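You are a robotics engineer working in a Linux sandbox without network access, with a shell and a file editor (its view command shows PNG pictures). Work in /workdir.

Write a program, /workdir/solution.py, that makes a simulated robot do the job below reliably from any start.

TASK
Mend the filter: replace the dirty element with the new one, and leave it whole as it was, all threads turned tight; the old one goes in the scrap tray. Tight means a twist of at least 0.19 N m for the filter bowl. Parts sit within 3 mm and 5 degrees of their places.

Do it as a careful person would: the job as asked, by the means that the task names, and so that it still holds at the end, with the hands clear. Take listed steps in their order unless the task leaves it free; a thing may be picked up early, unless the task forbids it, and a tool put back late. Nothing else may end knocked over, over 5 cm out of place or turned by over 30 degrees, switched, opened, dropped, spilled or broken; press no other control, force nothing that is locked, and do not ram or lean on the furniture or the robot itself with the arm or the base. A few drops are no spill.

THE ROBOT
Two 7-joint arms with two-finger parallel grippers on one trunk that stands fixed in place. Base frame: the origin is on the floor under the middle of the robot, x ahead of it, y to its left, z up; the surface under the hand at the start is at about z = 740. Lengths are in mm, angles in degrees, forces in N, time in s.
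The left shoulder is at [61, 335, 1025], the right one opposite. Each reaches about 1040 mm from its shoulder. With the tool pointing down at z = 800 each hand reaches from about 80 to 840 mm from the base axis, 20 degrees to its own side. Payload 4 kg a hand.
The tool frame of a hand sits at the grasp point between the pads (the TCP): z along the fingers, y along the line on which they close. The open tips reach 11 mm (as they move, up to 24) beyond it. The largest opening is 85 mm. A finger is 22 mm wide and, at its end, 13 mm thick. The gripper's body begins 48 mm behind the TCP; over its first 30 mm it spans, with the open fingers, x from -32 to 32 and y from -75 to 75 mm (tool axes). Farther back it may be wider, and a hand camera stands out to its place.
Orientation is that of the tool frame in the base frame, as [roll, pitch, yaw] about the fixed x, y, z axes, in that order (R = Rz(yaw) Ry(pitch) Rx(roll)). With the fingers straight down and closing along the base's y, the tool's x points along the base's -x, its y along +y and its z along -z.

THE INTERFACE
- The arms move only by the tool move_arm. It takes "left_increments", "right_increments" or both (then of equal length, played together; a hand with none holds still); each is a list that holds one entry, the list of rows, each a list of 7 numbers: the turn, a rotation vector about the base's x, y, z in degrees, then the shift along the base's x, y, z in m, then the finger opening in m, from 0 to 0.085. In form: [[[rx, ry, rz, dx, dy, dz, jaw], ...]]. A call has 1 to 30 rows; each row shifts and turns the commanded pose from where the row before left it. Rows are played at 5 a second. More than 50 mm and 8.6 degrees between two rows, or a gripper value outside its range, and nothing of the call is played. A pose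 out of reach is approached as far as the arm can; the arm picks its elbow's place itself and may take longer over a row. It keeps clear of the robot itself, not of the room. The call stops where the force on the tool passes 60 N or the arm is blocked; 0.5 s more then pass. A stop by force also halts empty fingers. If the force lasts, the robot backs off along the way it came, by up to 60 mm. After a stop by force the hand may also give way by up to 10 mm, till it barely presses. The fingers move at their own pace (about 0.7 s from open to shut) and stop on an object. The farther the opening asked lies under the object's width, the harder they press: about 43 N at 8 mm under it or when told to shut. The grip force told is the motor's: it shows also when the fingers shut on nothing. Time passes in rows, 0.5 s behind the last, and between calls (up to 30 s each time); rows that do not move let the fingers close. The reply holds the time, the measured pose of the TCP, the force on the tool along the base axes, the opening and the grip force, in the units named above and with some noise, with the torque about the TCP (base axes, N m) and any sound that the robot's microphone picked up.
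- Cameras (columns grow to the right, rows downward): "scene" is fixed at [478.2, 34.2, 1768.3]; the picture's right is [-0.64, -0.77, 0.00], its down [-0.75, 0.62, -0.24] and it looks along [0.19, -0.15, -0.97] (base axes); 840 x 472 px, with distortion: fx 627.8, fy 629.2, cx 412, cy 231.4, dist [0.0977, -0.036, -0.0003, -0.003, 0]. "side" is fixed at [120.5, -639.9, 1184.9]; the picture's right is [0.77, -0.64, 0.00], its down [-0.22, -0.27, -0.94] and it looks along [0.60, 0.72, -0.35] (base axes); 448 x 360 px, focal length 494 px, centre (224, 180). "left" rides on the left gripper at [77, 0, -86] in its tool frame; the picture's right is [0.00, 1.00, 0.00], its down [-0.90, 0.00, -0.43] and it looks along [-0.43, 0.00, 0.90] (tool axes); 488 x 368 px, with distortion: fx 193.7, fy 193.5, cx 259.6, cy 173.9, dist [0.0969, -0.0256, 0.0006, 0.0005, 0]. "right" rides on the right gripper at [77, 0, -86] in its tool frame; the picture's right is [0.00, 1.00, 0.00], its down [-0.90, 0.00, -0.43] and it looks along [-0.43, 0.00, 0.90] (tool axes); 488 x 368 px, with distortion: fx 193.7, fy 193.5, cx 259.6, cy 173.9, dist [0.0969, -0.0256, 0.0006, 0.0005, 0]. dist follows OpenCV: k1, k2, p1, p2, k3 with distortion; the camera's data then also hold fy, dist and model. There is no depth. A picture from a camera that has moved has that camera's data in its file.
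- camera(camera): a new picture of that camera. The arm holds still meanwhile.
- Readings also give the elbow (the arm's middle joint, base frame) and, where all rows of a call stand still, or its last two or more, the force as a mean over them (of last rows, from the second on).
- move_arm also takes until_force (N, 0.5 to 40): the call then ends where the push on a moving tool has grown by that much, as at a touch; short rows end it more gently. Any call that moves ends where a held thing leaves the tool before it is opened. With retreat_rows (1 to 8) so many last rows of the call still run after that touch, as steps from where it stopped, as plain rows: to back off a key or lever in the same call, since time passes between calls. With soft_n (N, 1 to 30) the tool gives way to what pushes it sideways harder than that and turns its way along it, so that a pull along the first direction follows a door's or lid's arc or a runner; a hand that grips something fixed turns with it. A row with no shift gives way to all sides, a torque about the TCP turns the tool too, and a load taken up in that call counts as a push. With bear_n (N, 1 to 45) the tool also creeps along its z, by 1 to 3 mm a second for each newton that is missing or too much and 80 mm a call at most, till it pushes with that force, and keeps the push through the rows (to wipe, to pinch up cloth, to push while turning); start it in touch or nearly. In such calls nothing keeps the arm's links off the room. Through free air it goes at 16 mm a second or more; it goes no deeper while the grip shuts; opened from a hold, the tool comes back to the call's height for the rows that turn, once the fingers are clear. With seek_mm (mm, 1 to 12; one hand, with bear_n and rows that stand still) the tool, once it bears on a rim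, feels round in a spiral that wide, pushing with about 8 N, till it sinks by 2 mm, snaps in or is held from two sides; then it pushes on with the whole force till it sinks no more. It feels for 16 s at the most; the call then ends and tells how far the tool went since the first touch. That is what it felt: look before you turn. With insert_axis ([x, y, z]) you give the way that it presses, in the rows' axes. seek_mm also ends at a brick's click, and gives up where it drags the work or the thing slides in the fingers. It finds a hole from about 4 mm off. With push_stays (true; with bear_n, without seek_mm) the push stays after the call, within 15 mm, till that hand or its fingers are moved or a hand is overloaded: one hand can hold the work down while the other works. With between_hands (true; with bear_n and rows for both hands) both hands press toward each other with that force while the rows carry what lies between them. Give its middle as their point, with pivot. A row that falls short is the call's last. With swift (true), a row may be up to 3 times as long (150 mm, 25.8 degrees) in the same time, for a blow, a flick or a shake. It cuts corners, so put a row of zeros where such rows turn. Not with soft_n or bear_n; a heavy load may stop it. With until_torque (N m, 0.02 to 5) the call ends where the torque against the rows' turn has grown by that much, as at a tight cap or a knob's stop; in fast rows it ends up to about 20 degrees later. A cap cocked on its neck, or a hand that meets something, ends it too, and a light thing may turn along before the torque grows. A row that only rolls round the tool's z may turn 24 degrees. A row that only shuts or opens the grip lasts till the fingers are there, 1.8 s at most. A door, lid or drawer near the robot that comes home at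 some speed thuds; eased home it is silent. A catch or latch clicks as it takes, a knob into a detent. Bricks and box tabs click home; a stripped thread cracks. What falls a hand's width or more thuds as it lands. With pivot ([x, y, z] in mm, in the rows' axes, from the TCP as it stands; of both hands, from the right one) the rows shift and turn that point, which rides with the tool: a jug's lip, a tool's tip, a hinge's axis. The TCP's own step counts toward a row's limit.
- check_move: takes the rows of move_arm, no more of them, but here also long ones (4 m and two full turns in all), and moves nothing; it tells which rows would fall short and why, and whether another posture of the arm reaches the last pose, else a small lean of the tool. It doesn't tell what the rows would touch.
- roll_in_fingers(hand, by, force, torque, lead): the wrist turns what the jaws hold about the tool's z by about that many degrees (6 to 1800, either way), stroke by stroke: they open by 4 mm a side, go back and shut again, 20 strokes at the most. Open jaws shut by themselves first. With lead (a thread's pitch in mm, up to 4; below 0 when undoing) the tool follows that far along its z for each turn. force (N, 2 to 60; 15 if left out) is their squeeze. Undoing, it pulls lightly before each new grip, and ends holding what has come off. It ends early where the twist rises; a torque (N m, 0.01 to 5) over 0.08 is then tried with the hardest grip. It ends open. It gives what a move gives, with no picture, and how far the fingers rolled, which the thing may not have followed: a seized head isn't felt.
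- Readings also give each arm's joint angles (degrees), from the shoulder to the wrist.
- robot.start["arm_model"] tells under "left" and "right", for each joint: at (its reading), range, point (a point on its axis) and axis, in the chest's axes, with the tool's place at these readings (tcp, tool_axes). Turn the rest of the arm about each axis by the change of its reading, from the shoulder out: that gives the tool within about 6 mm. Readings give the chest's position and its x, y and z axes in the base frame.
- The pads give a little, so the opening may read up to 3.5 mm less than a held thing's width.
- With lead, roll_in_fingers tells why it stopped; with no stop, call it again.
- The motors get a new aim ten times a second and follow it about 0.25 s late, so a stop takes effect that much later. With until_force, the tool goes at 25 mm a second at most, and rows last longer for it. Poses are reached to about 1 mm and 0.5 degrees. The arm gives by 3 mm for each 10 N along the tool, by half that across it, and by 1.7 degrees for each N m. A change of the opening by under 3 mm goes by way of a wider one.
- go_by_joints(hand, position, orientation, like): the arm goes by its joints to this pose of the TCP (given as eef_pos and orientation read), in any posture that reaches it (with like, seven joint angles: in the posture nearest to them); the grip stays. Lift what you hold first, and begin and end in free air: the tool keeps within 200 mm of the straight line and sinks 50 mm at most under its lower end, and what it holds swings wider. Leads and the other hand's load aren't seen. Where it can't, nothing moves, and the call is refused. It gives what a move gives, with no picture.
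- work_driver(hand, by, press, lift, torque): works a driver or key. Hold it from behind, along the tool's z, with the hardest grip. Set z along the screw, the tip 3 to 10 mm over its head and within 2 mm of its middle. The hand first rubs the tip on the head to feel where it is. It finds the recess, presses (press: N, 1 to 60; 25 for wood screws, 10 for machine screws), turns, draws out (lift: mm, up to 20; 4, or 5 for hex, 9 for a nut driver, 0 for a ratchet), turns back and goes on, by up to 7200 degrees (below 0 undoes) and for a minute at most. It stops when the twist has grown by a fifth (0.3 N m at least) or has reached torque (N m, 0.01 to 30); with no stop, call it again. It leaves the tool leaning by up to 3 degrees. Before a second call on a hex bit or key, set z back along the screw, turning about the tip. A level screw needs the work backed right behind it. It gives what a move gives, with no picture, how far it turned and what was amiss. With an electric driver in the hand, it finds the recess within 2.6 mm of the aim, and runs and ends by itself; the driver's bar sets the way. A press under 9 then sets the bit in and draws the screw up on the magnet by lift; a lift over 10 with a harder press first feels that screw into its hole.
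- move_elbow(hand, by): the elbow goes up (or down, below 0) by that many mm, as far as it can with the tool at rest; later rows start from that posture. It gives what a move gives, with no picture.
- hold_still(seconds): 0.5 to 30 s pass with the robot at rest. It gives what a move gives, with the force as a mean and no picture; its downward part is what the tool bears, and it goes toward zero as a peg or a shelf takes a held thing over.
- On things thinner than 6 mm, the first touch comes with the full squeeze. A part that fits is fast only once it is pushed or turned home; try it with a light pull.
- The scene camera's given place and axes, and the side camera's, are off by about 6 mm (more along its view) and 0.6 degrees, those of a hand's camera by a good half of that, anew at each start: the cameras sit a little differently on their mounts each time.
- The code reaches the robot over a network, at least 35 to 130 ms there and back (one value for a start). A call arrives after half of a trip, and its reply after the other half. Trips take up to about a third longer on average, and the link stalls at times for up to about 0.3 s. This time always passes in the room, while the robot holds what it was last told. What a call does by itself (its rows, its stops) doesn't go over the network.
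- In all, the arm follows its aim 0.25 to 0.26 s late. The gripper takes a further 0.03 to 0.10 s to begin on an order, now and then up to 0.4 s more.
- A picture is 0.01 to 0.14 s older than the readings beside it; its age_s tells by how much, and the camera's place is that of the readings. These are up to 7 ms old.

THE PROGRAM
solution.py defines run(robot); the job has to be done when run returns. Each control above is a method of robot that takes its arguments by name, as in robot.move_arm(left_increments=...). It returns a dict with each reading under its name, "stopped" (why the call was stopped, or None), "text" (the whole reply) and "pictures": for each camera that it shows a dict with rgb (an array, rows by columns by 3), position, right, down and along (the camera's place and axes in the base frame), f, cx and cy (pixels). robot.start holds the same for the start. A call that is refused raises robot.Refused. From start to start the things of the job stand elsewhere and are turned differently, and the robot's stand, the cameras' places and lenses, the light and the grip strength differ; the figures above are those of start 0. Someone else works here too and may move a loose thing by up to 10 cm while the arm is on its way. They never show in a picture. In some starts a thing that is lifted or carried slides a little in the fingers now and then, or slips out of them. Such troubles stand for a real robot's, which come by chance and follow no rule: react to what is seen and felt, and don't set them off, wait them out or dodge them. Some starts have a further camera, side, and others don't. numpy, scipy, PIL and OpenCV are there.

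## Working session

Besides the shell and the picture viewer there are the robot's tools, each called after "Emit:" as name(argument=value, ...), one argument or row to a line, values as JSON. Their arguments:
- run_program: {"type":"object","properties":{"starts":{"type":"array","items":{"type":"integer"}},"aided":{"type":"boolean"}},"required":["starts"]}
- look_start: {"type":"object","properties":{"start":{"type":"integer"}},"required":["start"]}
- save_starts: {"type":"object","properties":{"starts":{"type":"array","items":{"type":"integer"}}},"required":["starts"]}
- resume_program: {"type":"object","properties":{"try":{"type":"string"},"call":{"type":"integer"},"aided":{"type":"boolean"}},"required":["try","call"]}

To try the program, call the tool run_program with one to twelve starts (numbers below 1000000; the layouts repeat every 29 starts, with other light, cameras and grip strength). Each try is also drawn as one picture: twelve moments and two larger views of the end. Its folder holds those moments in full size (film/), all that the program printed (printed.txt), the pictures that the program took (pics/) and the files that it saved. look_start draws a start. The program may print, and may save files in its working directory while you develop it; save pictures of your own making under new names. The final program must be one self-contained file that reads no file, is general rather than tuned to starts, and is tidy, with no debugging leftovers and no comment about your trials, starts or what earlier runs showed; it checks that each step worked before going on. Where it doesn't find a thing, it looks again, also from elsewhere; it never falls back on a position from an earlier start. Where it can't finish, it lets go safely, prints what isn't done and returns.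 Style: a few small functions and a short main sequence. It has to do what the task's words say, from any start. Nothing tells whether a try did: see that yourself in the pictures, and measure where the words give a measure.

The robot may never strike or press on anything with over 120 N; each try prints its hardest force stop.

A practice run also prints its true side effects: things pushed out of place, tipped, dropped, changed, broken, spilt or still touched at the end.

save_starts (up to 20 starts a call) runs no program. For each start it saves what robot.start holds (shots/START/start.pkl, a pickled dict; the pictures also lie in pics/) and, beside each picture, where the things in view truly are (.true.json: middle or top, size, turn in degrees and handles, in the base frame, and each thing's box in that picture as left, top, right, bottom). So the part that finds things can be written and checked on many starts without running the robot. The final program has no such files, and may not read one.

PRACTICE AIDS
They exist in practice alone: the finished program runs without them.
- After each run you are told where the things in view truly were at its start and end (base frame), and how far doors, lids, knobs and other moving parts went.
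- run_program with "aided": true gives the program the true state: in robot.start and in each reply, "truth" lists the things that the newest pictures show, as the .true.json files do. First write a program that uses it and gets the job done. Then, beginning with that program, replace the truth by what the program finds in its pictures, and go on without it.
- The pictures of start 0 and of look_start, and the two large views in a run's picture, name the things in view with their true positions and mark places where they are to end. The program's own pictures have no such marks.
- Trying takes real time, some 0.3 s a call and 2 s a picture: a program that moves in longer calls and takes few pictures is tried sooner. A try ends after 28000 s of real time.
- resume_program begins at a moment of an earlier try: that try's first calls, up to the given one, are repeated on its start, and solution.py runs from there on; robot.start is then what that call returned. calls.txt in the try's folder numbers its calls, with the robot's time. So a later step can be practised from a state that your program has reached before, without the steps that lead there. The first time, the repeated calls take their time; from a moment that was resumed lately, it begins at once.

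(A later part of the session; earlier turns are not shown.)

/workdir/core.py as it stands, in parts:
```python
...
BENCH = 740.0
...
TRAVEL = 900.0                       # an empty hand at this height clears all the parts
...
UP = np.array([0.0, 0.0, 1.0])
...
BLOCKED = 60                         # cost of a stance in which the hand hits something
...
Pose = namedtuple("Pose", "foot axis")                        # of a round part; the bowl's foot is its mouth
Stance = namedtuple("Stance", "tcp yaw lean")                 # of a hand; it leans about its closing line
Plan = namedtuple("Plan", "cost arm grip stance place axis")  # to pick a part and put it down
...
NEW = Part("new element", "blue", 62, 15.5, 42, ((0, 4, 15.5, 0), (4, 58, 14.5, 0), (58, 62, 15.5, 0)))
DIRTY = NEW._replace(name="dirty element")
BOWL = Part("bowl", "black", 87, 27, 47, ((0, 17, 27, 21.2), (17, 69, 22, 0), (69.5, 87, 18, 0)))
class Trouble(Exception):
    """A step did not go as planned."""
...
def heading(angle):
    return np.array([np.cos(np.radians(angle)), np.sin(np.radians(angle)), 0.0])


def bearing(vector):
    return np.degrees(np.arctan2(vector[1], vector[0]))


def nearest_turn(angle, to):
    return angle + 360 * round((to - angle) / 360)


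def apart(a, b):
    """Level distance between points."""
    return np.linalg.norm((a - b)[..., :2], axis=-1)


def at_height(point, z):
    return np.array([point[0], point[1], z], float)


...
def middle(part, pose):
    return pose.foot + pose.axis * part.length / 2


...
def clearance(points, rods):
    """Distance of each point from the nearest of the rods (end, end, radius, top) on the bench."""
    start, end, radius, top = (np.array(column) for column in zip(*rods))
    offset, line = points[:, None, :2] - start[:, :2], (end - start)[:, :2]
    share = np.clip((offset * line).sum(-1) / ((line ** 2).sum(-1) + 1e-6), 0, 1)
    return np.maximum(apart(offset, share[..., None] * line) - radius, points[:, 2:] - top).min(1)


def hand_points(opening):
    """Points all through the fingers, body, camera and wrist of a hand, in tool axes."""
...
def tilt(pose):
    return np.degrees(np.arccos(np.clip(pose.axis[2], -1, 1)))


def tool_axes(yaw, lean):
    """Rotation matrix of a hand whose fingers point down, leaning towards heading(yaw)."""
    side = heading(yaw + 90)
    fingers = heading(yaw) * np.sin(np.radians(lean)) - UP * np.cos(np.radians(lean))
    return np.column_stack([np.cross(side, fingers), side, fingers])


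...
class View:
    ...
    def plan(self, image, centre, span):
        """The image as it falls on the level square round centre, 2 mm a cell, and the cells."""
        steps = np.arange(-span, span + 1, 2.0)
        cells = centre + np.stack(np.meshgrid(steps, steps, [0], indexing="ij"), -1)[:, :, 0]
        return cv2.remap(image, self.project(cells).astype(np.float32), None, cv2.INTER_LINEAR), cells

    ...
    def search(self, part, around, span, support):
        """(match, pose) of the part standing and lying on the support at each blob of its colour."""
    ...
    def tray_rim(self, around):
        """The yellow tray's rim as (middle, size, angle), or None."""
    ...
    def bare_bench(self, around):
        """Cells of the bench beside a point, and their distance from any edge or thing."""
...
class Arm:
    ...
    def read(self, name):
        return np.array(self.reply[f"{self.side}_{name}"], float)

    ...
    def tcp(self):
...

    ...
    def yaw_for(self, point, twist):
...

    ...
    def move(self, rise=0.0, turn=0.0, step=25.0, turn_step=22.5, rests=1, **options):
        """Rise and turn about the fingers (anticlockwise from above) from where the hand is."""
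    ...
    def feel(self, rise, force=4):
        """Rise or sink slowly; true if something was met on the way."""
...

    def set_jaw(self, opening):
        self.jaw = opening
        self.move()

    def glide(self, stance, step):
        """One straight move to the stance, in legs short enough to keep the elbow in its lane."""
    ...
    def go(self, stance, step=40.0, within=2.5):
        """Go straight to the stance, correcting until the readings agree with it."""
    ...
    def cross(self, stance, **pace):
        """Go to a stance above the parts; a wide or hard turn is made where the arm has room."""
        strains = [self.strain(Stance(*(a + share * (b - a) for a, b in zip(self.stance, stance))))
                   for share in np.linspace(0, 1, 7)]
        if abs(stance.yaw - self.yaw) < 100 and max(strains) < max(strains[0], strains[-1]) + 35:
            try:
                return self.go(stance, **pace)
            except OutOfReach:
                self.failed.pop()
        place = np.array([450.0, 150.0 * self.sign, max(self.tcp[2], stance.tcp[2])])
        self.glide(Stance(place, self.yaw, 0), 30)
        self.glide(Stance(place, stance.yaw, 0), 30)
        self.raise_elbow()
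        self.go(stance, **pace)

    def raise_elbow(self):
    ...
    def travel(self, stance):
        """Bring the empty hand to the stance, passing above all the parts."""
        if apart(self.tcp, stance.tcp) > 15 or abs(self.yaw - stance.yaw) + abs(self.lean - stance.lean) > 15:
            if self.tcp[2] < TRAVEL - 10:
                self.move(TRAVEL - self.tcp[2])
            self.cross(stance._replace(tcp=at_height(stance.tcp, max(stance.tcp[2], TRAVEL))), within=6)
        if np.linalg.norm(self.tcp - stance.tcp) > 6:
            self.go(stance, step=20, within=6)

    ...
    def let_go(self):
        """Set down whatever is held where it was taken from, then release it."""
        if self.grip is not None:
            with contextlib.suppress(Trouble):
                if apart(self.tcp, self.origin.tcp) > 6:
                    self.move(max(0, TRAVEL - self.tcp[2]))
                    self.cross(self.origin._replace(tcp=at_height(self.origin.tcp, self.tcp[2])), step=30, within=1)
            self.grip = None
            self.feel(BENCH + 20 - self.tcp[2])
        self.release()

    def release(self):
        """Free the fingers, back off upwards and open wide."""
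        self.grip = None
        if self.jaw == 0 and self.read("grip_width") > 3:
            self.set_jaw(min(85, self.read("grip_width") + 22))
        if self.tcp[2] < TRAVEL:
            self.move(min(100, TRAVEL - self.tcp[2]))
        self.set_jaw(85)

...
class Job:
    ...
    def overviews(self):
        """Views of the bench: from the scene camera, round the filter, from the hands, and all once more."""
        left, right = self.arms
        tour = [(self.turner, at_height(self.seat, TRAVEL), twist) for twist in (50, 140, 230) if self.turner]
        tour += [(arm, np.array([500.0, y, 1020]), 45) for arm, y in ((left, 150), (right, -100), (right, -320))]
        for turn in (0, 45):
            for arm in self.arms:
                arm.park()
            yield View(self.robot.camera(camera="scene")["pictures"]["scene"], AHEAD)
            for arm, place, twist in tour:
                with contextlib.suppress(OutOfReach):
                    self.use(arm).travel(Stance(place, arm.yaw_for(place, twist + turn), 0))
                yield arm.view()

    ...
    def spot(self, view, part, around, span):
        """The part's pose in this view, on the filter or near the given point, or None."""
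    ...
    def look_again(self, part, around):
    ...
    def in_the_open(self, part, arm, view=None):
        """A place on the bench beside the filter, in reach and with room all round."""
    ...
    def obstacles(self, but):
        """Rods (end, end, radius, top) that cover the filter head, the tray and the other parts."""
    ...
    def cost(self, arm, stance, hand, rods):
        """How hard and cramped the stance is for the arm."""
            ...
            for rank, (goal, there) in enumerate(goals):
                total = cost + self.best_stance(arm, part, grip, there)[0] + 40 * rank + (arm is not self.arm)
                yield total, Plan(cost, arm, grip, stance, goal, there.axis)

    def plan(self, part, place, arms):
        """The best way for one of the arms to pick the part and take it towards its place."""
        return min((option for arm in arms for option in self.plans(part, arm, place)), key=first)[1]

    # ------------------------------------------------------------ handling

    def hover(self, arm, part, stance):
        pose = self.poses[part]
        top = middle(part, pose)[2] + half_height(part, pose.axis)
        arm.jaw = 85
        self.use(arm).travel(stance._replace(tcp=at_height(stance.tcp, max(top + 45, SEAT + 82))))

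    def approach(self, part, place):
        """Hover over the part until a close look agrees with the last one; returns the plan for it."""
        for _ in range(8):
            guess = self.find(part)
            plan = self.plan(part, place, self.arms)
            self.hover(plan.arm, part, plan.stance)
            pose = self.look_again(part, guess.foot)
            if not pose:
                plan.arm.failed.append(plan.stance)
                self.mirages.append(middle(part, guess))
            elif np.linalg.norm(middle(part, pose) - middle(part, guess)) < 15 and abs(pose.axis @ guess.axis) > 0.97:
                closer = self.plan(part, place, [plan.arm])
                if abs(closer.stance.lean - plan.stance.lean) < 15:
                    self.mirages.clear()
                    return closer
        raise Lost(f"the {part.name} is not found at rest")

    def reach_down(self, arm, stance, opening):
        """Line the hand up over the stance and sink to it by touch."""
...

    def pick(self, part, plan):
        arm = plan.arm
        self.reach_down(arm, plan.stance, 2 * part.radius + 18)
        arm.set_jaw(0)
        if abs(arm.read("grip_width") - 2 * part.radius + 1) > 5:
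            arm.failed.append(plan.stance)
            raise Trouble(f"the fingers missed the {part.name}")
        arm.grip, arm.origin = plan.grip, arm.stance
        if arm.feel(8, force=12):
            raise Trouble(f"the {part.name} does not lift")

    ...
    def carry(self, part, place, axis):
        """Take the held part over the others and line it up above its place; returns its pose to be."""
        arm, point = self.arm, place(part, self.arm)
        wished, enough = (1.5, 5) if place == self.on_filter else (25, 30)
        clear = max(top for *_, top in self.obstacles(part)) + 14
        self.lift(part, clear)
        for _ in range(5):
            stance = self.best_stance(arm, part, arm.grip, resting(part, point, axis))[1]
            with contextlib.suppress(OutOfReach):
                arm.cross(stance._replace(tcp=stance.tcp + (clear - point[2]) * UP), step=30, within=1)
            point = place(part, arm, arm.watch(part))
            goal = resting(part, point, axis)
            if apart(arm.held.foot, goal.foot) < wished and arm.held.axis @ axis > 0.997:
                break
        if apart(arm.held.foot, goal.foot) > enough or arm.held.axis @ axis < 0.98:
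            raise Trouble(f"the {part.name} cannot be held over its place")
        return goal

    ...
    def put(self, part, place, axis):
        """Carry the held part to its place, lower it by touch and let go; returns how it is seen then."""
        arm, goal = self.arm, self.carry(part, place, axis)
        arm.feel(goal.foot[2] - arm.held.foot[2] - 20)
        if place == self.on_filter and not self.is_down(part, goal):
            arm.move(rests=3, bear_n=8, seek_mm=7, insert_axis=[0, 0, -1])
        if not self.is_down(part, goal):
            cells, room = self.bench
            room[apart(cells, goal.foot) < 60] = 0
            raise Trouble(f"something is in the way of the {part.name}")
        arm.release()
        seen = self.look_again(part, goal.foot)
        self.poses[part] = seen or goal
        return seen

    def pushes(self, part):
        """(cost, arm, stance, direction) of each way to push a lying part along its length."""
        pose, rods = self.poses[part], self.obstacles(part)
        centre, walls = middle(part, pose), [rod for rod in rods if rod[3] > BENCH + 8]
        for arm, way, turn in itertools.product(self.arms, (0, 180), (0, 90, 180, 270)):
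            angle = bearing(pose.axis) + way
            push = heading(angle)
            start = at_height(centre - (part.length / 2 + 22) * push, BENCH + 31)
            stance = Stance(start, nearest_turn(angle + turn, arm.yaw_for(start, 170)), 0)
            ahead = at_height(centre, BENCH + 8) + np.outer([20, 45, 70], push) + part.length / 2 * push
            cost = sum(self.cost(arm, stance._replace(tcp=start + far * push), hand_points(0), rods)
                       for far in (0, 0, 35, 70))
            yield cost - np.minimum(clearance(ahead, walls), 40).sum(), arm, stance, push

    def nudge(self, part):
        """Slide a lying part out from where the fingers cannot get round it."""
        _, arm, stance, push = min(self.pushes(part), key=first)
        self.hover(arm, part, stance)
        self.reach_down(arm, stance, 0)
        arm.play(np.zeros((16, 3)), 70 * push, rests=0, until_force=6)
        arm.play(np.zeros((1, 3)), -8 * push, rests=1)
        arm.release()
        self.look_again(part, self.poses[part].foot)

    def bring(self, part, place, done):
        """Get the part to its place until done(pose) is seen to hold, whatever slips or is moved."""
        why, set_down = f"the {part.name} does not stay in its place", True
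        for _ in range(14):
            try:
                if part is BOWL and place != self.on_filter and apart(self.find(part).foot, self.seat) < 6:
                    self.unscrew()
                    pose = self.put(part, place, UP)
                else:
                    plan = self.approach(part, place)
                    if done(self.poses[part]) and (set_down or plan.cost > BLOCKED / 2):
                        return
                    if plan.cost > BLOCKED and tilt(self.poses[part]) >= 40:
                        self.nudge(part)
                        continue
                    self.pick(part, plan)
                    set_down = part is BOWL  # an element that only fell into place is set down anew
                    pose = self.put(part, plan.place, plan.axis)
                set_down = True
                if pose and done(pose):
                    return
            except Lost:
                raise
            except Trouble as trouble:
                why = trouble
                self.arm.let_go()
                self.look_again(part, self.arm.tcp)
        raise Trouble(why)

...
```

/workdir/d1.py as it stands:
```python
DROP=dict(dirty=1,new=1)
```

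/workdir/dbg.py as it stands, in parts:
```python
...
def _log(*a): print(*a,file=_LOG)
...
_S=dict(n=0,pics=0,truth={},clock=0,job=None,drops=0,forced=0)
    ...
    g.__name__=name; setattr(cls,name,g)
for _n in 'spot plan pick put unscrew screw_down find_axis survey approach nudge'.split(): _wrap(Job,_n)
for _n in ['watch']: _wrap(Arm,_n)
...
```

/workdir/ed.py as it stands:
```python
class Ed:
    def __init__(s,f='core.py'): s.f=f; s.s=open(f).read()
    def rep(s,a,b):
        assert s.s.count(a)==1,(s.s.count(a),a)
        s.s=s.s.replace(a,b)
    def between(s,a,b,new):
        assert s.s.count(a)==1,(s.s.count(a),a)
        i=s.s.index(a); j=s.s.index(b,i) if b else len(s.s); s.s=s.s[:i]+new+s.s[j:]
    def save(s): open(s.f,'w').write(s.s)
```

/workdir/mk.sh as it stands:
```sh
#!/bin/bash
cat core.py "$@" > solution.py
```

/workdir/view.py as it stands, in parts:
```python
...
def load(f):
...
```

View /workdir/v/a.png

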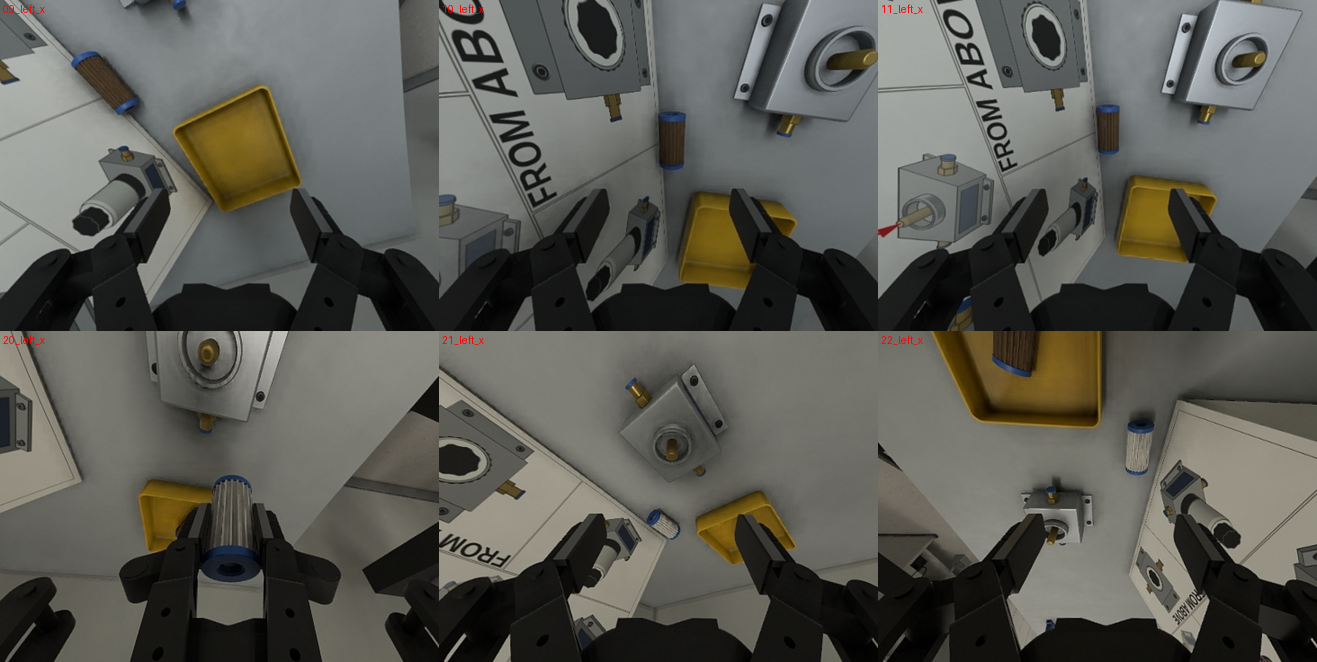

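```bash
cd /workdir && cp core.py core_v5.py && python3 - <<'E'
from ed import Ed
e=Ed()
e.rep('''        place = np.array([450.0, 150.0 * self.sign, max(self.tcp[2], stance.tcp[2])])
        self.glide(Stance(place, self.yaw, 0), 30)
        self.glide(Stance(place, stance.yaw, 0), 30)
        self.raise_elbow()
        self.go(stance, **pace)
''','''        self.rise_to(TRAVEL)
        place = np.array([450.0, 150.0 * self.sign, max(self.tcp[2], stance.tcp[2])])
        self.glide(Stance(place, self.yaw, 0), 30)
        self.glide(Stance(place, stance.yaw, 0), 30)
        self.raise_elbow()
        self.go(stance._replace(tcp=at_height(stance.tcp, place[2])), **pace)
''')
e.rep('''    def set_jaw(self, opening):''','''    def rise_to(self, height):
        if self.tcp[2] < height - 3:
            self.move(height - self.tcp[2])

    def set_jaw(self, opening):''')
e.rep('''            if self.tcp[2] < TRAVEL - 10:
                self.move(TRAVEL - self.tcp[2])
''','''            self.rise_to(TRAVEL)
''')
e.rep('''                    self.move(max(0, TRAVEL - self.tcp[2]))
                    self.cross(self.origin._replace(tcp=at_height(self.origin.tcp, self.tcp[2])), step=30, within=1)
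''','''                    self.rise_to(TRAVEL)
                    self.cross(self.origin._replace(tcp=at_height(self.origin.tcp, self.tcp[2])), step=20, within=1)
''')
e.rep('''        if self.tcp[2] < TRAVEL:
            self.move(min(100, TRAVEL - self.tcp[2]))
''','''        self.rise_to(min(self.tcp[2] + 100, TRAVEL))
''')
e.rep('''        clear = max(top for *_, top in self.obstacles(part)) + 14
''','''        way = np.linspace(at_height(arm.tcp, 0), at_height(point, 0), 30)
        sweep = part.radius + 35 if tilt(arm.held) < 40 else np.inf
        clear = 13 + max([BENCH + 20] + [rod[3] for rod in self.obstacles(part) if clearance(way, [rod]).min() < sweep])
''')
e.rep('''(clear - point[2]) * UP), step=30, within=1)''','''(clear - point[2]) * UP), step=20, within=1)''')
e.rep('''            self.hover(plan.arm, part, plan.stance)
''','''            with contextlib.suppress(OutOfReach):
                self.hover(plan.arm, part, plan.stance)
''')
e.rep('''                if abs(closer.stance.lean - plan.stance.lean) < 15:''','''                if abs(closer.stance.lean - plan.stance.lean) < 15 or closer.cost > BLOCKED:''')
e.between('''    def pick(self, part, plan):''','''            arm.failed.append(plan.stance)
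            raise Trouble(f"the fingers missed''','''    def pick(self, part, plan):
        arm, width = plan.arm, part.length if plan.grip.axis[1] > 0.9 else 2 * part.radius
        self.reach_down(arm, plan.stance, width + 18)
        arm.set_jaw(0)
        if abs(arm.read("grip_width") - width + 1) > 5:
''')
e.rep('''    # ------------------------------------------------------------ handling
''','''    def end_grips(self, part):
        """A plan for each way to take a lying element by its ends and lay it in the open."""
        pose, hand, rods = self.poses[part], hand_points(part.length + 18), self.obstacles(part)
        grip = Pose(np.array([0, -part.length / 2, 12]), np.array([0.0, 1.0, 0.0]))
        for arm, turn, lean in itertools.product(self.arms, (90, 270), (0, 20, -20, 35, -35)):
            yaw = nearest_turn(bearing(pose.axis) + turn, arm.yaw_for(pose.foot, 180))
            stance = Stance(middle(part, pose) - grip.foot[2] * tool_axes(yaw, lean)[:, 2], yaw, lean)
            yield Plan(self.cost(arm, stance, hand, rods), arm, grip, stance, self.in_the_open, pose.axis)

PUSHES
    # ------------------------------------------------------------ handling
''')
i=e.s.index('    def pushes(self'); j=e.s.index('    def nudge(self')
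p=e.s[i:j]; e.s=e.s[:i]+e.s[j:]; e.rep('PUSHES\n',p)
e.between('''    def nudge(self, part):''','''        _, arm, stance, push''','''    def fetch(self, part, plan):
        """Take a lying element by its ends and lay it down in the open."""
        arm, point = plan.arm, plan.place(part, plan.arm)
        self.hover(arm, part, plan.stance)
        self.pick(part, plan)
        arm.travel(Stance(at_height(point, TRAVEL), arm.yaw_for(point, 180), 0))
        arm.feel(BENCH + 20 - arm.tcp[2])
        arm.release()

    def nudge(self, part):
        """Slide a lying part along its length."""
''')
e.rep('''        arm.release()
        self.look_again(part, self.poses[part].foot)
''','''        arm.release()

    def free(self, part, plan):
        """Move a lying part out from where the planned grip has no room; true if it was moved."""
        pose = self.poses[part]
        if tilt(pose) < 40:
            return False
        by_ends = min(self.end_grips(part), key=first)
        if (part is not BOWL and by_ends.cost < min(plan.cost - 10, BLOCKED)
                and apart(middle(part, pose), self.in_the_open(part, by_ends.arm)) > 40):
            self.fetch(part, by_ends)
        elif plan.cost > BLOCKED:
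            self.nudge(part)
        else:
            return False
        self.look_again(part, self.arm.tcp)
        return True
''')
e.rep('''                    if plan.cost > BLOCKED and tilt(self.poses[part]) >= 40:
                        self.nudge(part)
                        continue
''','''                    if self.free(part, plan):
                        continue
''')
e.save()
d=Ed('dbg.py'); d.rep("approach nudge'","approach nudge fetch'"); d.save()
E
cat > mkres.py <<'E'
"""make a resume wrapper: mkres.py RUN first_step"""
import sys,glob,pickle
from hs import *
run=sys.argv[1]; sh={}
for f in sorted(glob.glob(run+'/snap_*')):
    r=pickle.load(open(f,'rb')); side=next(iter(r['pictures']))
    if side!='scene': sh[side]=r['state']['shift'].tolist(); seat=r['state']['seat'].tolist()
open('res.py','w').write(f'''
def _survey(self):
    self.seat=np.array({seat}); self.pipe=heading(90)
    for a in self.arms: a.camera_shift=np.array({sh}[a.side])
    self.turner=min(self.arms,key=lambda arm: apart(arm.shoulder,self.seat))
    self.arms[0].release()
    view=next(self.overviews())
    self.bench=view.bare_bench(self.seat); self.tray=view.tray_rim(self.seat)
    for p in (BOWL,DIRTY,NEW): self.poses[p]=self.spot(view,p,self.seat,420)
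Job.survey=_survey
for _n in {sys.argv[2:]}: setattr(Job,_n,lambda self:None)
''')
E
python3 mkres.py runs/022_start14 find_axis take_bowl_off scrap_dirty_element && ./mk.sh dbg.py res.py && python3 -c "import solution" && grep -E "^ *17[4-7] " runs/022_start14/calls.txt | cut -c1-100; head -3 runs/022_start14/calls.txt | cut -c1-100
```

```text
174 332.1 s move_arm
175 333.1 s move_arm
176 334.9 s move_arm
177 335.0 s camera
1 1.0 s move_arm
2 2.1 s move_arm
3 3.1 s move_arm
```

Emit:
resume_program(
  try="runs/022_start14",
  call=176,
  aided=true,
)

```text
start 14: the program ran to its end; ended at 1658 s after 754 calls; force stops 0; side effects: none; picture: runs/023_start14/film.png
truly, at the start (base frame, mm): new element middle [654.0, 87.0, 771.0], turned -14.0 degrees; filter bowl middle [685.0, 10.0, 824.0], turned -90.0 degrees; dirty element middle [685.0, 10.0, 811.0], turned -90.0 degrees; scrap tray top [695.0, 250.0, 744.0], turned -90.0 degrees; scrap tray middle [695.0, 250.0, 757.0], turned -90.0 degrees
truly, at the end (base frame, mm): new element middle [688.0, 109.0, 755.0], turned 177.0 degrees; filter bowl middle [583.0, -113.0, 783.0], turned -43.0 degrees; dirty element middle [741.0, 108.0, 756.0], turned -87.0 degrees; scrap tray top [692.0, 215.0, 744.0], turned -93.0 degrees; blue vee block middle [565.0, -610.0, 755.0], turned -84.0 degrees; blue vee block middle [565.0, -710.0, 755.0], turned -99.0 degrees; blue vee block middle [640.0, -610.0, 755.0], turned -94.0 degrees; scrap tray middle [692.0, 215.0, 757.0], turned -93.0 degrees; blue vee block middle [640.0, -710.0, 755.0], turned -78.0 degrees
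#125 fingers met something on; #167 fingers met something on; #192 fingers met something on; #632 fingers met something on; #752 new element is not in si; Not done: seat new element, put bowl on (the new element is not in sight)
calls 754 pics 96 t 1657.6 el 367 j2 9 cpu 243
```

```bash
cd /workdir && grep -E "^  > (spot|pick|fetch|nudge|put|appr)|!!" runs/023_start14/log.txt | sed -E 's/cpu.*//; s/ element//; s/  +/ /g' | cut -c1-140 | head -40
```

```text
 > spot bowl 420 -> [581.6 -111.3 740.0 t0 h0] s=0.84 TRUE [ 583. -113. 783.] t0 err [-1.4 1.7 0.5] 
 > spot dirty 420 -> [769.6 126.3 755.5 t90 h-178] s=0.71 TRUE [740. 126. 756.] t90 err [-1.4 -1. -0.5] 
 > spot new 420 -> [680.9 110.1 755.5 t90 h79] s=0.60 TRUE [690. 141. 755.] t90 err [-3.1 -0.5 0.5] 
 > spot new 170 -> None s=0.21 TRUE [690. 141. 755.] t90 
 > spot new 420 -> None s=0.55 TRUE [690. 141. 755.] t90 
 > spot new 420 -> [695.9 173.6 755.5 t90 h-103] s=0.70 TRUE [690. 141. 755.] t90 err [-1.1 2.4 0.5] 
 > spot new 170 -> None s=0.27 TRUE [690. 141. 755.] t90 
 > spot new 420 -> None s=0.50 TRUE [690. 141. 755.] t90 
 > spot new 420 -> [682.0 113.0 755.5 t90 h77] s=0.65 TRUE [690. 141. 755.] t90 err [-1.2 2.3 0.5] 
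 > spot new 170 -> [695.4 170.3 755.5 t90 h-102] s=0.70 TRUE [690. 141. 755.] t90 err [-1.1 -1. 0.5] 
 > approach new on_filter -> (86.61 left [-34.4 0.0 36.6 t125 h0] <685 122 766 y78 l35> in_the_open ) 
 > nudge new -> None 
 > spot new 170 -> None s=0.52 TRUE [688. 109. 755.] t90 
 > spot new 420 -> None s=0.52 TRUE [688. 109. 755.] t90 
 > spot new 420 -> None s=0.65 TRUE [688. 109. 755.] t90 
 > spot new 420 -> None s=0.62 TRUE [688. 109. 755.] t90 
 > spot new 420 -> [690.7 141.8 755.5 t90 h-93] s=0.77 TRUE [688. 109. 755.] t90 err [0.9 1.8 0.5] 
 > spot new 170 -> [689.1 139.6 755.5 t90 h-95] s=0.70 TRUE [688. 109. 755.] t90 err [-1.3 -0.3 0.5] 
 > approach new on_filter -> (72.11 left [-40.6 0.0 23.4 t105 h0] <686 95 768 y85 l15> in_the_open ) 
!! TROUBLE nudge the fingers met something on their way down
 > spot new 170 -> None s=0.69 TRUE [688. 109. 755.] t90 
 > spot new 420 -> None s=0.51 TRUE [688. 109. 755.] t90 
 > spot new 420 -> None s=0.63 TRUE [688. 109. 755.] t90 
 > spot new 420 -> None s=0.62 TRUE [688. 109. 755.] t90 
 > spot new 420 -> [689.7 143.9 750.1 t91 h-94] s=0.78 TRUE [688. 109. 755.] t90 err [-0.5 4. -5.3] 
 > spot new 170 -> [688.8 139.4 755.5 t90 h-94] s=0.69 TRUE [688. 109. 755.] t90 err [-1.5 -0.5 0.5] 
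 > spot new 170 -> [689.0 139.9 755.5 t90 h-94] s=0.78 TRUE [688. 109. 755.] t90 err [-1.2 -0. 0.5] 
 > approach new on_filter -> (72.57 left [-40.6 0.0 23.4 t105 h0] <686 95 768 y86 l15> in_the_open ) 
!! TROUBLE nudge the fingers met something on their way down
 > spot new 170 -> [688.8 140.5 755.5 t90 h-92] s=0.74 TRUE [688. 109. 755.] t90 err [-0.5 0.5 0.5] 
 > spot new 170 -> [690.5 139.3 755.5 t90 h-96] s=0.69 TRUE [688. 109. 755.] t90 err [-0.5 -0.6 0.5] 
 > spot new 170 -> [689.0 140.0 755.5 t90 h-94] s=0.78 TRUE [688. 109. 755.] t90 err [-1.4 0.1 0.5] 
 > approach new on_filter -> (72.52 left [-40.6 0.0 23.4 t105 h0] <686 95 768 y86 l15> in_the_open ) 
!! TROUBLE nudge the fingers met something on their way down
 > spot new 170 -> [686.1 80.5 755.5 t90 h84] s=0.71 TRUE [688. 109. 755.] t90 err [1.2 2.3 0.5] 
 > spot new 170 -> [688.7 139.6 755.5 t90 h-94] s=0.70 TRUE [688. 109. 755.] t90 err [-1.6 -0.3 0.5] 
 > approach new on_filter -> (72.25 left [-40.6 0.0 23.4 t105 h0] <685 95 768 y86 l15> in_the_open ) 
 > nudge new -> None 
 > spot new 170 -> None s=0.53 TRUE [688. 109. 755.] t90 
 > spot new 420 -> None s=0.51 TRUE [688. 109. 755.] t90 
```

```bash
cd /workdir && cat > h1.py <<'E'
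_free=Job.free; _done=set()
def _fr(self, part, plan):
    if part is not BOWL and tilt(self.poses[part])>=40 and part not in _done:
        _done.add(part)
        p=min(self.end_grips(part),key=first)
        if p.cost<BLOCKED:
            arm=p.arm; self.hover(arm,part,p.stance); self.pick(part,p); _S['seen']|={'new','dirty'} if part is NEW else set()
            point=self.seat+[112, 70*arm.sign,0]
            arm.travel(Stance(at_height(point,TRAVEL), nearest_turn(180, arm.yaw_for(point,180)), -30))
            arm.feel(BENCH+20-arm.tcp[2]); arm.release(); self.look_again(part, arm.tcp); _log('!! NASTY'); print('nasty',end='; '); return True
    return _free(self,part,plan)
Job.free=_fr
E
./mk.sh dbg.py d1.py h1.py && python3 -c "import solution"
```

```text
(no output)
```

Emit:
run_program(
  starts=[14,9,16,1,25],
  aided=true,
)

```text
start 14: the program ran to its end; ended at 665 s after 359 calls; force stops 0; side effects: none; picture: runs/024_start14/film.png
truly, at the start (base frame, mm): new element middle [654.0, 87.0, 771.0], turned -14.0 degrees; filter bowl middle [685.0, 10.0, 824.0], turned -90.0 degrees; dirty element middle [685.0, 10.0, 811.0], turned -90.0 degrees; scrap tray top [695.0, 250.0, 744.0], turned -90.0 degrees; scrap tray middle [695.0, 250.0, 757.0], turned -90.0 degrees
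truly, at the end (base frame, mm): new element middle [685.0, 10.0, 811.0], turned 160.0 degrees; filter bowl middle [685.0, 10.0, 824.0], turned -39.0 degrees; dirty element middle [679.0, 253.0, 760.0], turned 158.0 degrees; scrap tray top [696.0, 250.0, 744.0], turned -90.0 degrees; blue vee block middle [565.0, -610.0, 755.0], turned -84.0 degrees; blue vee block middle [640.0, -610.0, 755.0], turned -94.0 degrees; blue vee block middle [565.0, -710.0, 755.0], turned -99.0 degrees; scrap tray middle [696.0, 250.0, 757.0], turned -90.0 degrees; blue vee block middle [640.0, -710.0, 755.0], turned -78.0 degrees
drop dirty; #106 part slipped out of fing; nasty; drop new; #211 part slipped out of fing; calls 359 pics 35 t 665.2 el 363 j2 8 cpu 73

start 9: the program ran to its end; ended at 674 s after 350 calls; force stops 0; side effects: none; picture: runs/024_start9/film.png
truly, at the start (base frame, mm): new element middle [522.0, -220.0, 771.0], turned -151.0 degrees; filter bowl middle [585.0, -40.0, 824.0], turned -90.0 degrees; dirty element middle [585.0, -40.0, 811.0], turned -90.0 degrees; scrap tray top [595.0, 200.0, 744.0], turned -90.0 degrees; scrap tray middle [595.0, 200.0, 757.0], turned -90.0 degrees
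truly, at the end (base frame, mm): new element middle [585.0, -40.0, 811.0], turned 129.0 degrees; filter bowl middle [585.0, -40.0, 824.0], turned -61.0 degrees; dirty element middle [594.0, 209.0, 760.0], turned 148.0 degrees; scrap tray top [595.0, 200.0, 744.0], turned -90.0 degrees; blue vee block middle [465.0, -660.0, 755.0], turned -84.0 degrees; scrap tray middle [595.0, 200.0, 757.0], turned -90.0 degrees; blue vee block middle [540.0, -660.0, 755.0], turned -94.0 degrees; blue vee block middle [465.0, -760.0, 755.0], turned -99.0 degrees; blue vee block middle [540.0, -760.0, 755.0], turned -78.0 degrees
drop dirty; #97 part slipped out of fing; #114 fingers missed dirty ele; drop new; #161 part slipped out of fing; nasty; calls 350 pics 35 t 674.2 el 384 j2 8 cpu 63

start 16: the program ran to its end; ended at 819 s after 430 calls; force stops 0; side effects: none; picture: runs/024_start16/film.png
truly, at the start (base frame, mm): new element middle [733.0, -169.0, 771.0], turned -83.0 degrees; filter bowl middle [685.0, 10.0, 824.0], turned -90.0 degrees; dirty element middle [685.0, 10.0, 811.0], turned -90.0 degrees; scrap tray top [695.0, 250.0, 744.0], turned -90.0 degrees; scrap tray middle [695.0, 250.0, 757.0], turned -90.0 degrees; blue vee block middle [565.0, -610.0, 755.0], turned -84.0 degrees; blue vee block middle [565.0, -710.0, 755.0], turned -99.0 degrees
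truly, at the end (base frame, mm): new element middle [685.0, 10.0, 811.0], turned 67.0 degrees; filter bowl middle [685.0, 10.0, 824.0], turned -37.0 degrees; dirty element middle [724.0, 233.0, 760.0], turned -23.0 degrees; scrap tray top [695.0, 250.0, 744.0], turned -90.0 degrees; blue vee block middle [565.0, -610.0, 755.0], turned -84.0 degrees; blue vee block middle [640.0, -610.0, 755.0], turned -94.0 degrees; blue vee block middle [565.0, -710.0, 755.0], turned -99.0 degrees; scrap tray middle [695.0, 250.0, 757.0], turned -90.0 degrees; blue vee block middle [640.0, -710.0, 755.0], turned -78.0 degrees
drop dirty; #106 part slipped out of fing; nasty; drop new; #225 part slipped out of fing; nasty; #360 part slipped out of fing; calls 430 pics 42 t 818.8 el 380 j2 9 cpu 87

start 1: the program ran to its end; ended at 645 s after 344 calls; force stops 0; side effects: none; picture: runs/024_start1/film.png
truly, at the start (base frame, mm): new element middle [568.0, -145.0, 771.0], turned 159.0 degrees; filter bowl middle [635.0, -40.0, 824.0], turned -90.0 degrees; dirty element middle [635.0, -40.0, 811.0], turned -90.0 degrees; scrap tray top [645.0, 200.0, 744.0], turned -90.0 degrees; scrap tray middle [645.0, 200.0, 757.0], turned -90.0 degrees
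truly, at the end (base frame, mm): new element middle [635.0, -40.0, 811.0], turned -11.0 degrees; filter bowl middle [635.0, -40.0, 824.0], turned -44.0 degrees; dirty element middle [650.0, 196.0, 775.0], turned -93.0 degrees; scrap tray top [645.0, 200.0, 744.0], turned -90.0 degrees; blue vee block middle [515.0, -660.0, 755.0], turned -84.0 degrees; scrap tray middle [645.0, 200.0, 757.0], turned -90.0 degrees; blue vee block middle [590.0, -660.0, 755.0], turned -94.0 degrees; blue vee block middle [515.0, -760.0, 755.0], turned -99.0 degrees; blue vee block middle [590.0, -760.0, 755.0], turned -78.0 degrees
drop dirty; #97 part slipped out of fing; drop new; #142 part slipped out of fing; nasty; calls 344 pics 33 t 644.8 el 380 j2 9 cpu 65

start 25: the program ran to its end; ended at 371 s after 197 calls; force stops 0; side effects: af new on the floor; picture: runs/024_start25/film.png
truly, at the start (base frame, mm): new element middle [482.0, 127.0, 771.0], turned 12.0 degrees; filter bowl middle [585.0, 60.0, 824.0], turned -90.0 degrees; dirty element middle [585.0, 60.0, 811.0], turned -90.0 degrees; scrap tray top [595.0, 300.0, 744.0], turned -90.0 degrees; scrap tray middle [595.0, 300.0, 757.0], turned -90.0 degrees
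truly, at the end (base frame, mm): new element middle [239.0, 144.0, 16.0], turned -95.0 degrees; filter bowl middle [481.0, -110.0, 783.0], turned -48.0 degrees; dirty element middle [579.0, 306.0, 760.0], turned 141.0 degrees; scrap tray top [595.0, 300.0, 744.0], turned -90.0 degrees; blue vee block middle [465.0, -560.0, 755.0], turned -84.0 degrees; blue vee block middle [540.0, -560.0, 755.0], turned -94.0 degrees; blue vee block middle [465.0, -660.0, 755.0], turned -99.0 degrees; scrap tray middle [595.0, 300.0, 757.0], turned -90.0 degrees; blue vee block middle [540.0, -660.0, 755.0], turned -78.0 degrees
drop dirty; #105 part slipped out of fing; drop new; #139 part slipped out of fing; #195 new element is not in si; Not done: seat new element, put bowl on (the new element is not in sight)
calls 197 pics 30 t 370.8 el 326 j2 6 cpu 47
```

```bash
cd /workdir && grep -B14 -A5 "fingers missed" runs/024_start9/log.txt | grep -vE "pic [0-9]|> plan" | sed -E 's/ Mz=\S+//; s/ j=\[.*\] el=[-0-9]+//; s/cpu.*//' | cut -c1-150; grep -B8 -A5 "fingers missed" runs/022_start14/log.txt | grep -vE "pic [0-9]|> plan" | sed -E 's/ Mz=\S+//; s/ j=\[.*\] el=[-0-9]+//; s/cpu.*//' | cut -c1-150
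```

```text
#104 l t=203.9 n=4 p=[499.7,66.1,862.0] F=[-1.1,-0.1,-0.6] w=85.4 
  > spot  dirty element  170 -> [488.5 80.6 755.5 t90 h-47]  s=0.82 TRUE [509.  58. 756.] t90 err [ 0.6 -0.1 -0.5] 
  > approach dirty element in_tray -> (0.35 left [42.0 0.0 12.5 t90 h180] <502 66 768 y133 l0> in_tray )  
#106 l t=206.7 n=3 p=[499.4,66.1,899.7] F=[-0.8,0.0,0.2] w=85.4 
#107 l t=208.6 n=6 p=[502.7,63.4,899.1] F=[-0.5,0.0,-0.9] w=85.4 
#108 l t=210.3 n=5 p=[506.3,59.4,899.2] F=[-0.2,-0.8,-0.4] w=85.4 
#109 l t=211.8 n=4 p=[508.0,58.5,900.3] F=[0.0,0.7,0.6] w=85.4 
#110 l t=213.2 n=4 p=[507.9,58.5,862.2] F=[-0.2,-0.2,0.1] w=85.4 
#111 l t=214.7 n=3 p=[507.8,58.5,862.3] F=[-0.7,0.8,0.8] w=80.4 
#112 l t=216.0 n=3 p=[508.9,58.0,862.0] F=[0.1,-0.7,0.6] w=80.4 
#113 l t=221.5 n=24 p=[509.0,58.3,768.1] F=[-0.2,-0.3,0.2] w=80.4 
#114 l t=223.3 n=2 p=[509.1,58.3,768.4] F=[-0.1,-0.1,0.2] w=0.1 
!! TROUBLE pick the fingers missed the dirty element
#115 l t=225.0 n=5 p=[509.0,59.6,869.2] F=[-0.5,-0.4,-0.4] w=0.1 
#116 l t=226.9 n=2 p=[509.0,59.5,868.9] F=[0.7,-0.2,0.4] w=85.3 
  > spot  dirty element  170 -> None  s=0.44 TRUE [613.  52. 756.] t90 
#118 l t=229.9 n=3 p=[508.8,58.6,899.6] F=[-0.3,-0.5,0.9] w=85.3 
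#112 l t=212.6 n=4 p=[722.9,101.8,860.5] F=[-0.2,-0.4,-0.7] w=85.4 
  > spot  dirty element  170 -> [704.5 104.0 755.5 t90 h-4]  s=0.83 TRUE [735. 102. 756.] t90 err [ 0.5 -0.2 -0.5] 
  > approach dirty element in_tray -> (15.64 left [42.0 0.0 12.5 t90 h180] <724 103 768 y176 l0> in_tray )  
#114 l t=215.4 n=3 p=[724.1,102.8,859.4] F=[0.5,0.2,0.4] w=49.2 
#115 l t=220.6 n=23 p=[724.5,103.6,768.2] F=[0.5,-0.1,1.0] w=49.2 
#116 l t=222.1 n=2 p=[724.4,103.5,768.3] F=[0.0,-0.7,0.2] w=0.0 
!! TROUBLE pick the fingers missed the dirty element
#117 l t=223.7 n=5 p=[724.2,102.6,869.4] F=[0.1,-0.7,-0.2] w=0.0 
#118 l t=225.5 n=2 p=[723.9,102.7,868.7] F=[0.1,0.1,-1.1] w=85.3 
  > spot  dirty element  170 -> [646.5 137.5 755.5 t90 h-21]  s=0.84 TRUE [675. 126. 756.] t90 err [ 0.4  0.4 -0.5] 
```

```bash
cd /workdir && python3 - <<'E'
import glob,re
from collections import Counter
errs={}
for f in sorted(glob.glob('runs/01[6-9]*/log.txt')+glob.glob('runs/02[0-24]*/log.txt')):
    prev=None; out=[]
    for l in open(f):
        if '> pick' in l or '> unscrew' in l: prev=None
        m=re.search(r'> watch (\w+).* t(\d+) h.*depth ([\d.]+) TRUE t(\d+) err \[(.*?)\]',l)
        if m and int(m[2])<10:
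            e=[float(x) for x in m[5].split()]; d=float(m[3])+e[2]; errs.setdefault(m[1],[]).append(e)
            nominal=47 if m[1]=='bowl' else 42
            if prev is None and d>nominal+6: out.append(f'{m[1]} lift +{d-nominal:.0f}')
            if prev is not None and d>prev+3: out.append(f'{m[1]} carry +{d-prev:.0f}')
            prev=d
    if out: print(f[5:-8],out)
import numpy as np
for k,e in errs.items(): e=np.array(e); print(k,len(e),'z err pct',np.percentile(e[:,2],[0,5,50,95,100]).round(1),'xy',np.percentile(np.hypot(e[:,0],e[:,1]),[50,95,100]).round(1))
E
```

```text
016_start11 ['bowl lift +32']
016_start3 ['dirty lift +36']
017_start0 ['dirty lift +7', 'new lift +12']
017_start6 ['new lift +7']
017_start7 ['new lift +10']
018_start10 ['dirty lift +7']
018_start2 ['new lift +8']
018_start8 ['bowl carry +4']
021_start87 ['bowl carry +6']
021_start90 ['dirty lift +6']
021_start93 ['bowl carry +7']
021_start95 ['dirty lift +6']
021_start96 ['bowl lift +8']
022_start12 ['new lift +11']
022_start9 ['new lift +11']
024_start1 ['new lift +7']
024_start16 ['new lift +10']
024_start9 ['new lift +11']
bowl 216 z err pct [-5.2 -0.4  2.9  5.5  7.8] xy [ 0.7  2.3 17. ]
dirty 111 z err pct [-5.1  0.   1.3  3.1  3.6] xy [ 0.7  2.3 11.1]
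new 142 z err pct [-8.9 -1.8  2.   4.8  7.6] xy [0.9 3.6 7.5]
```

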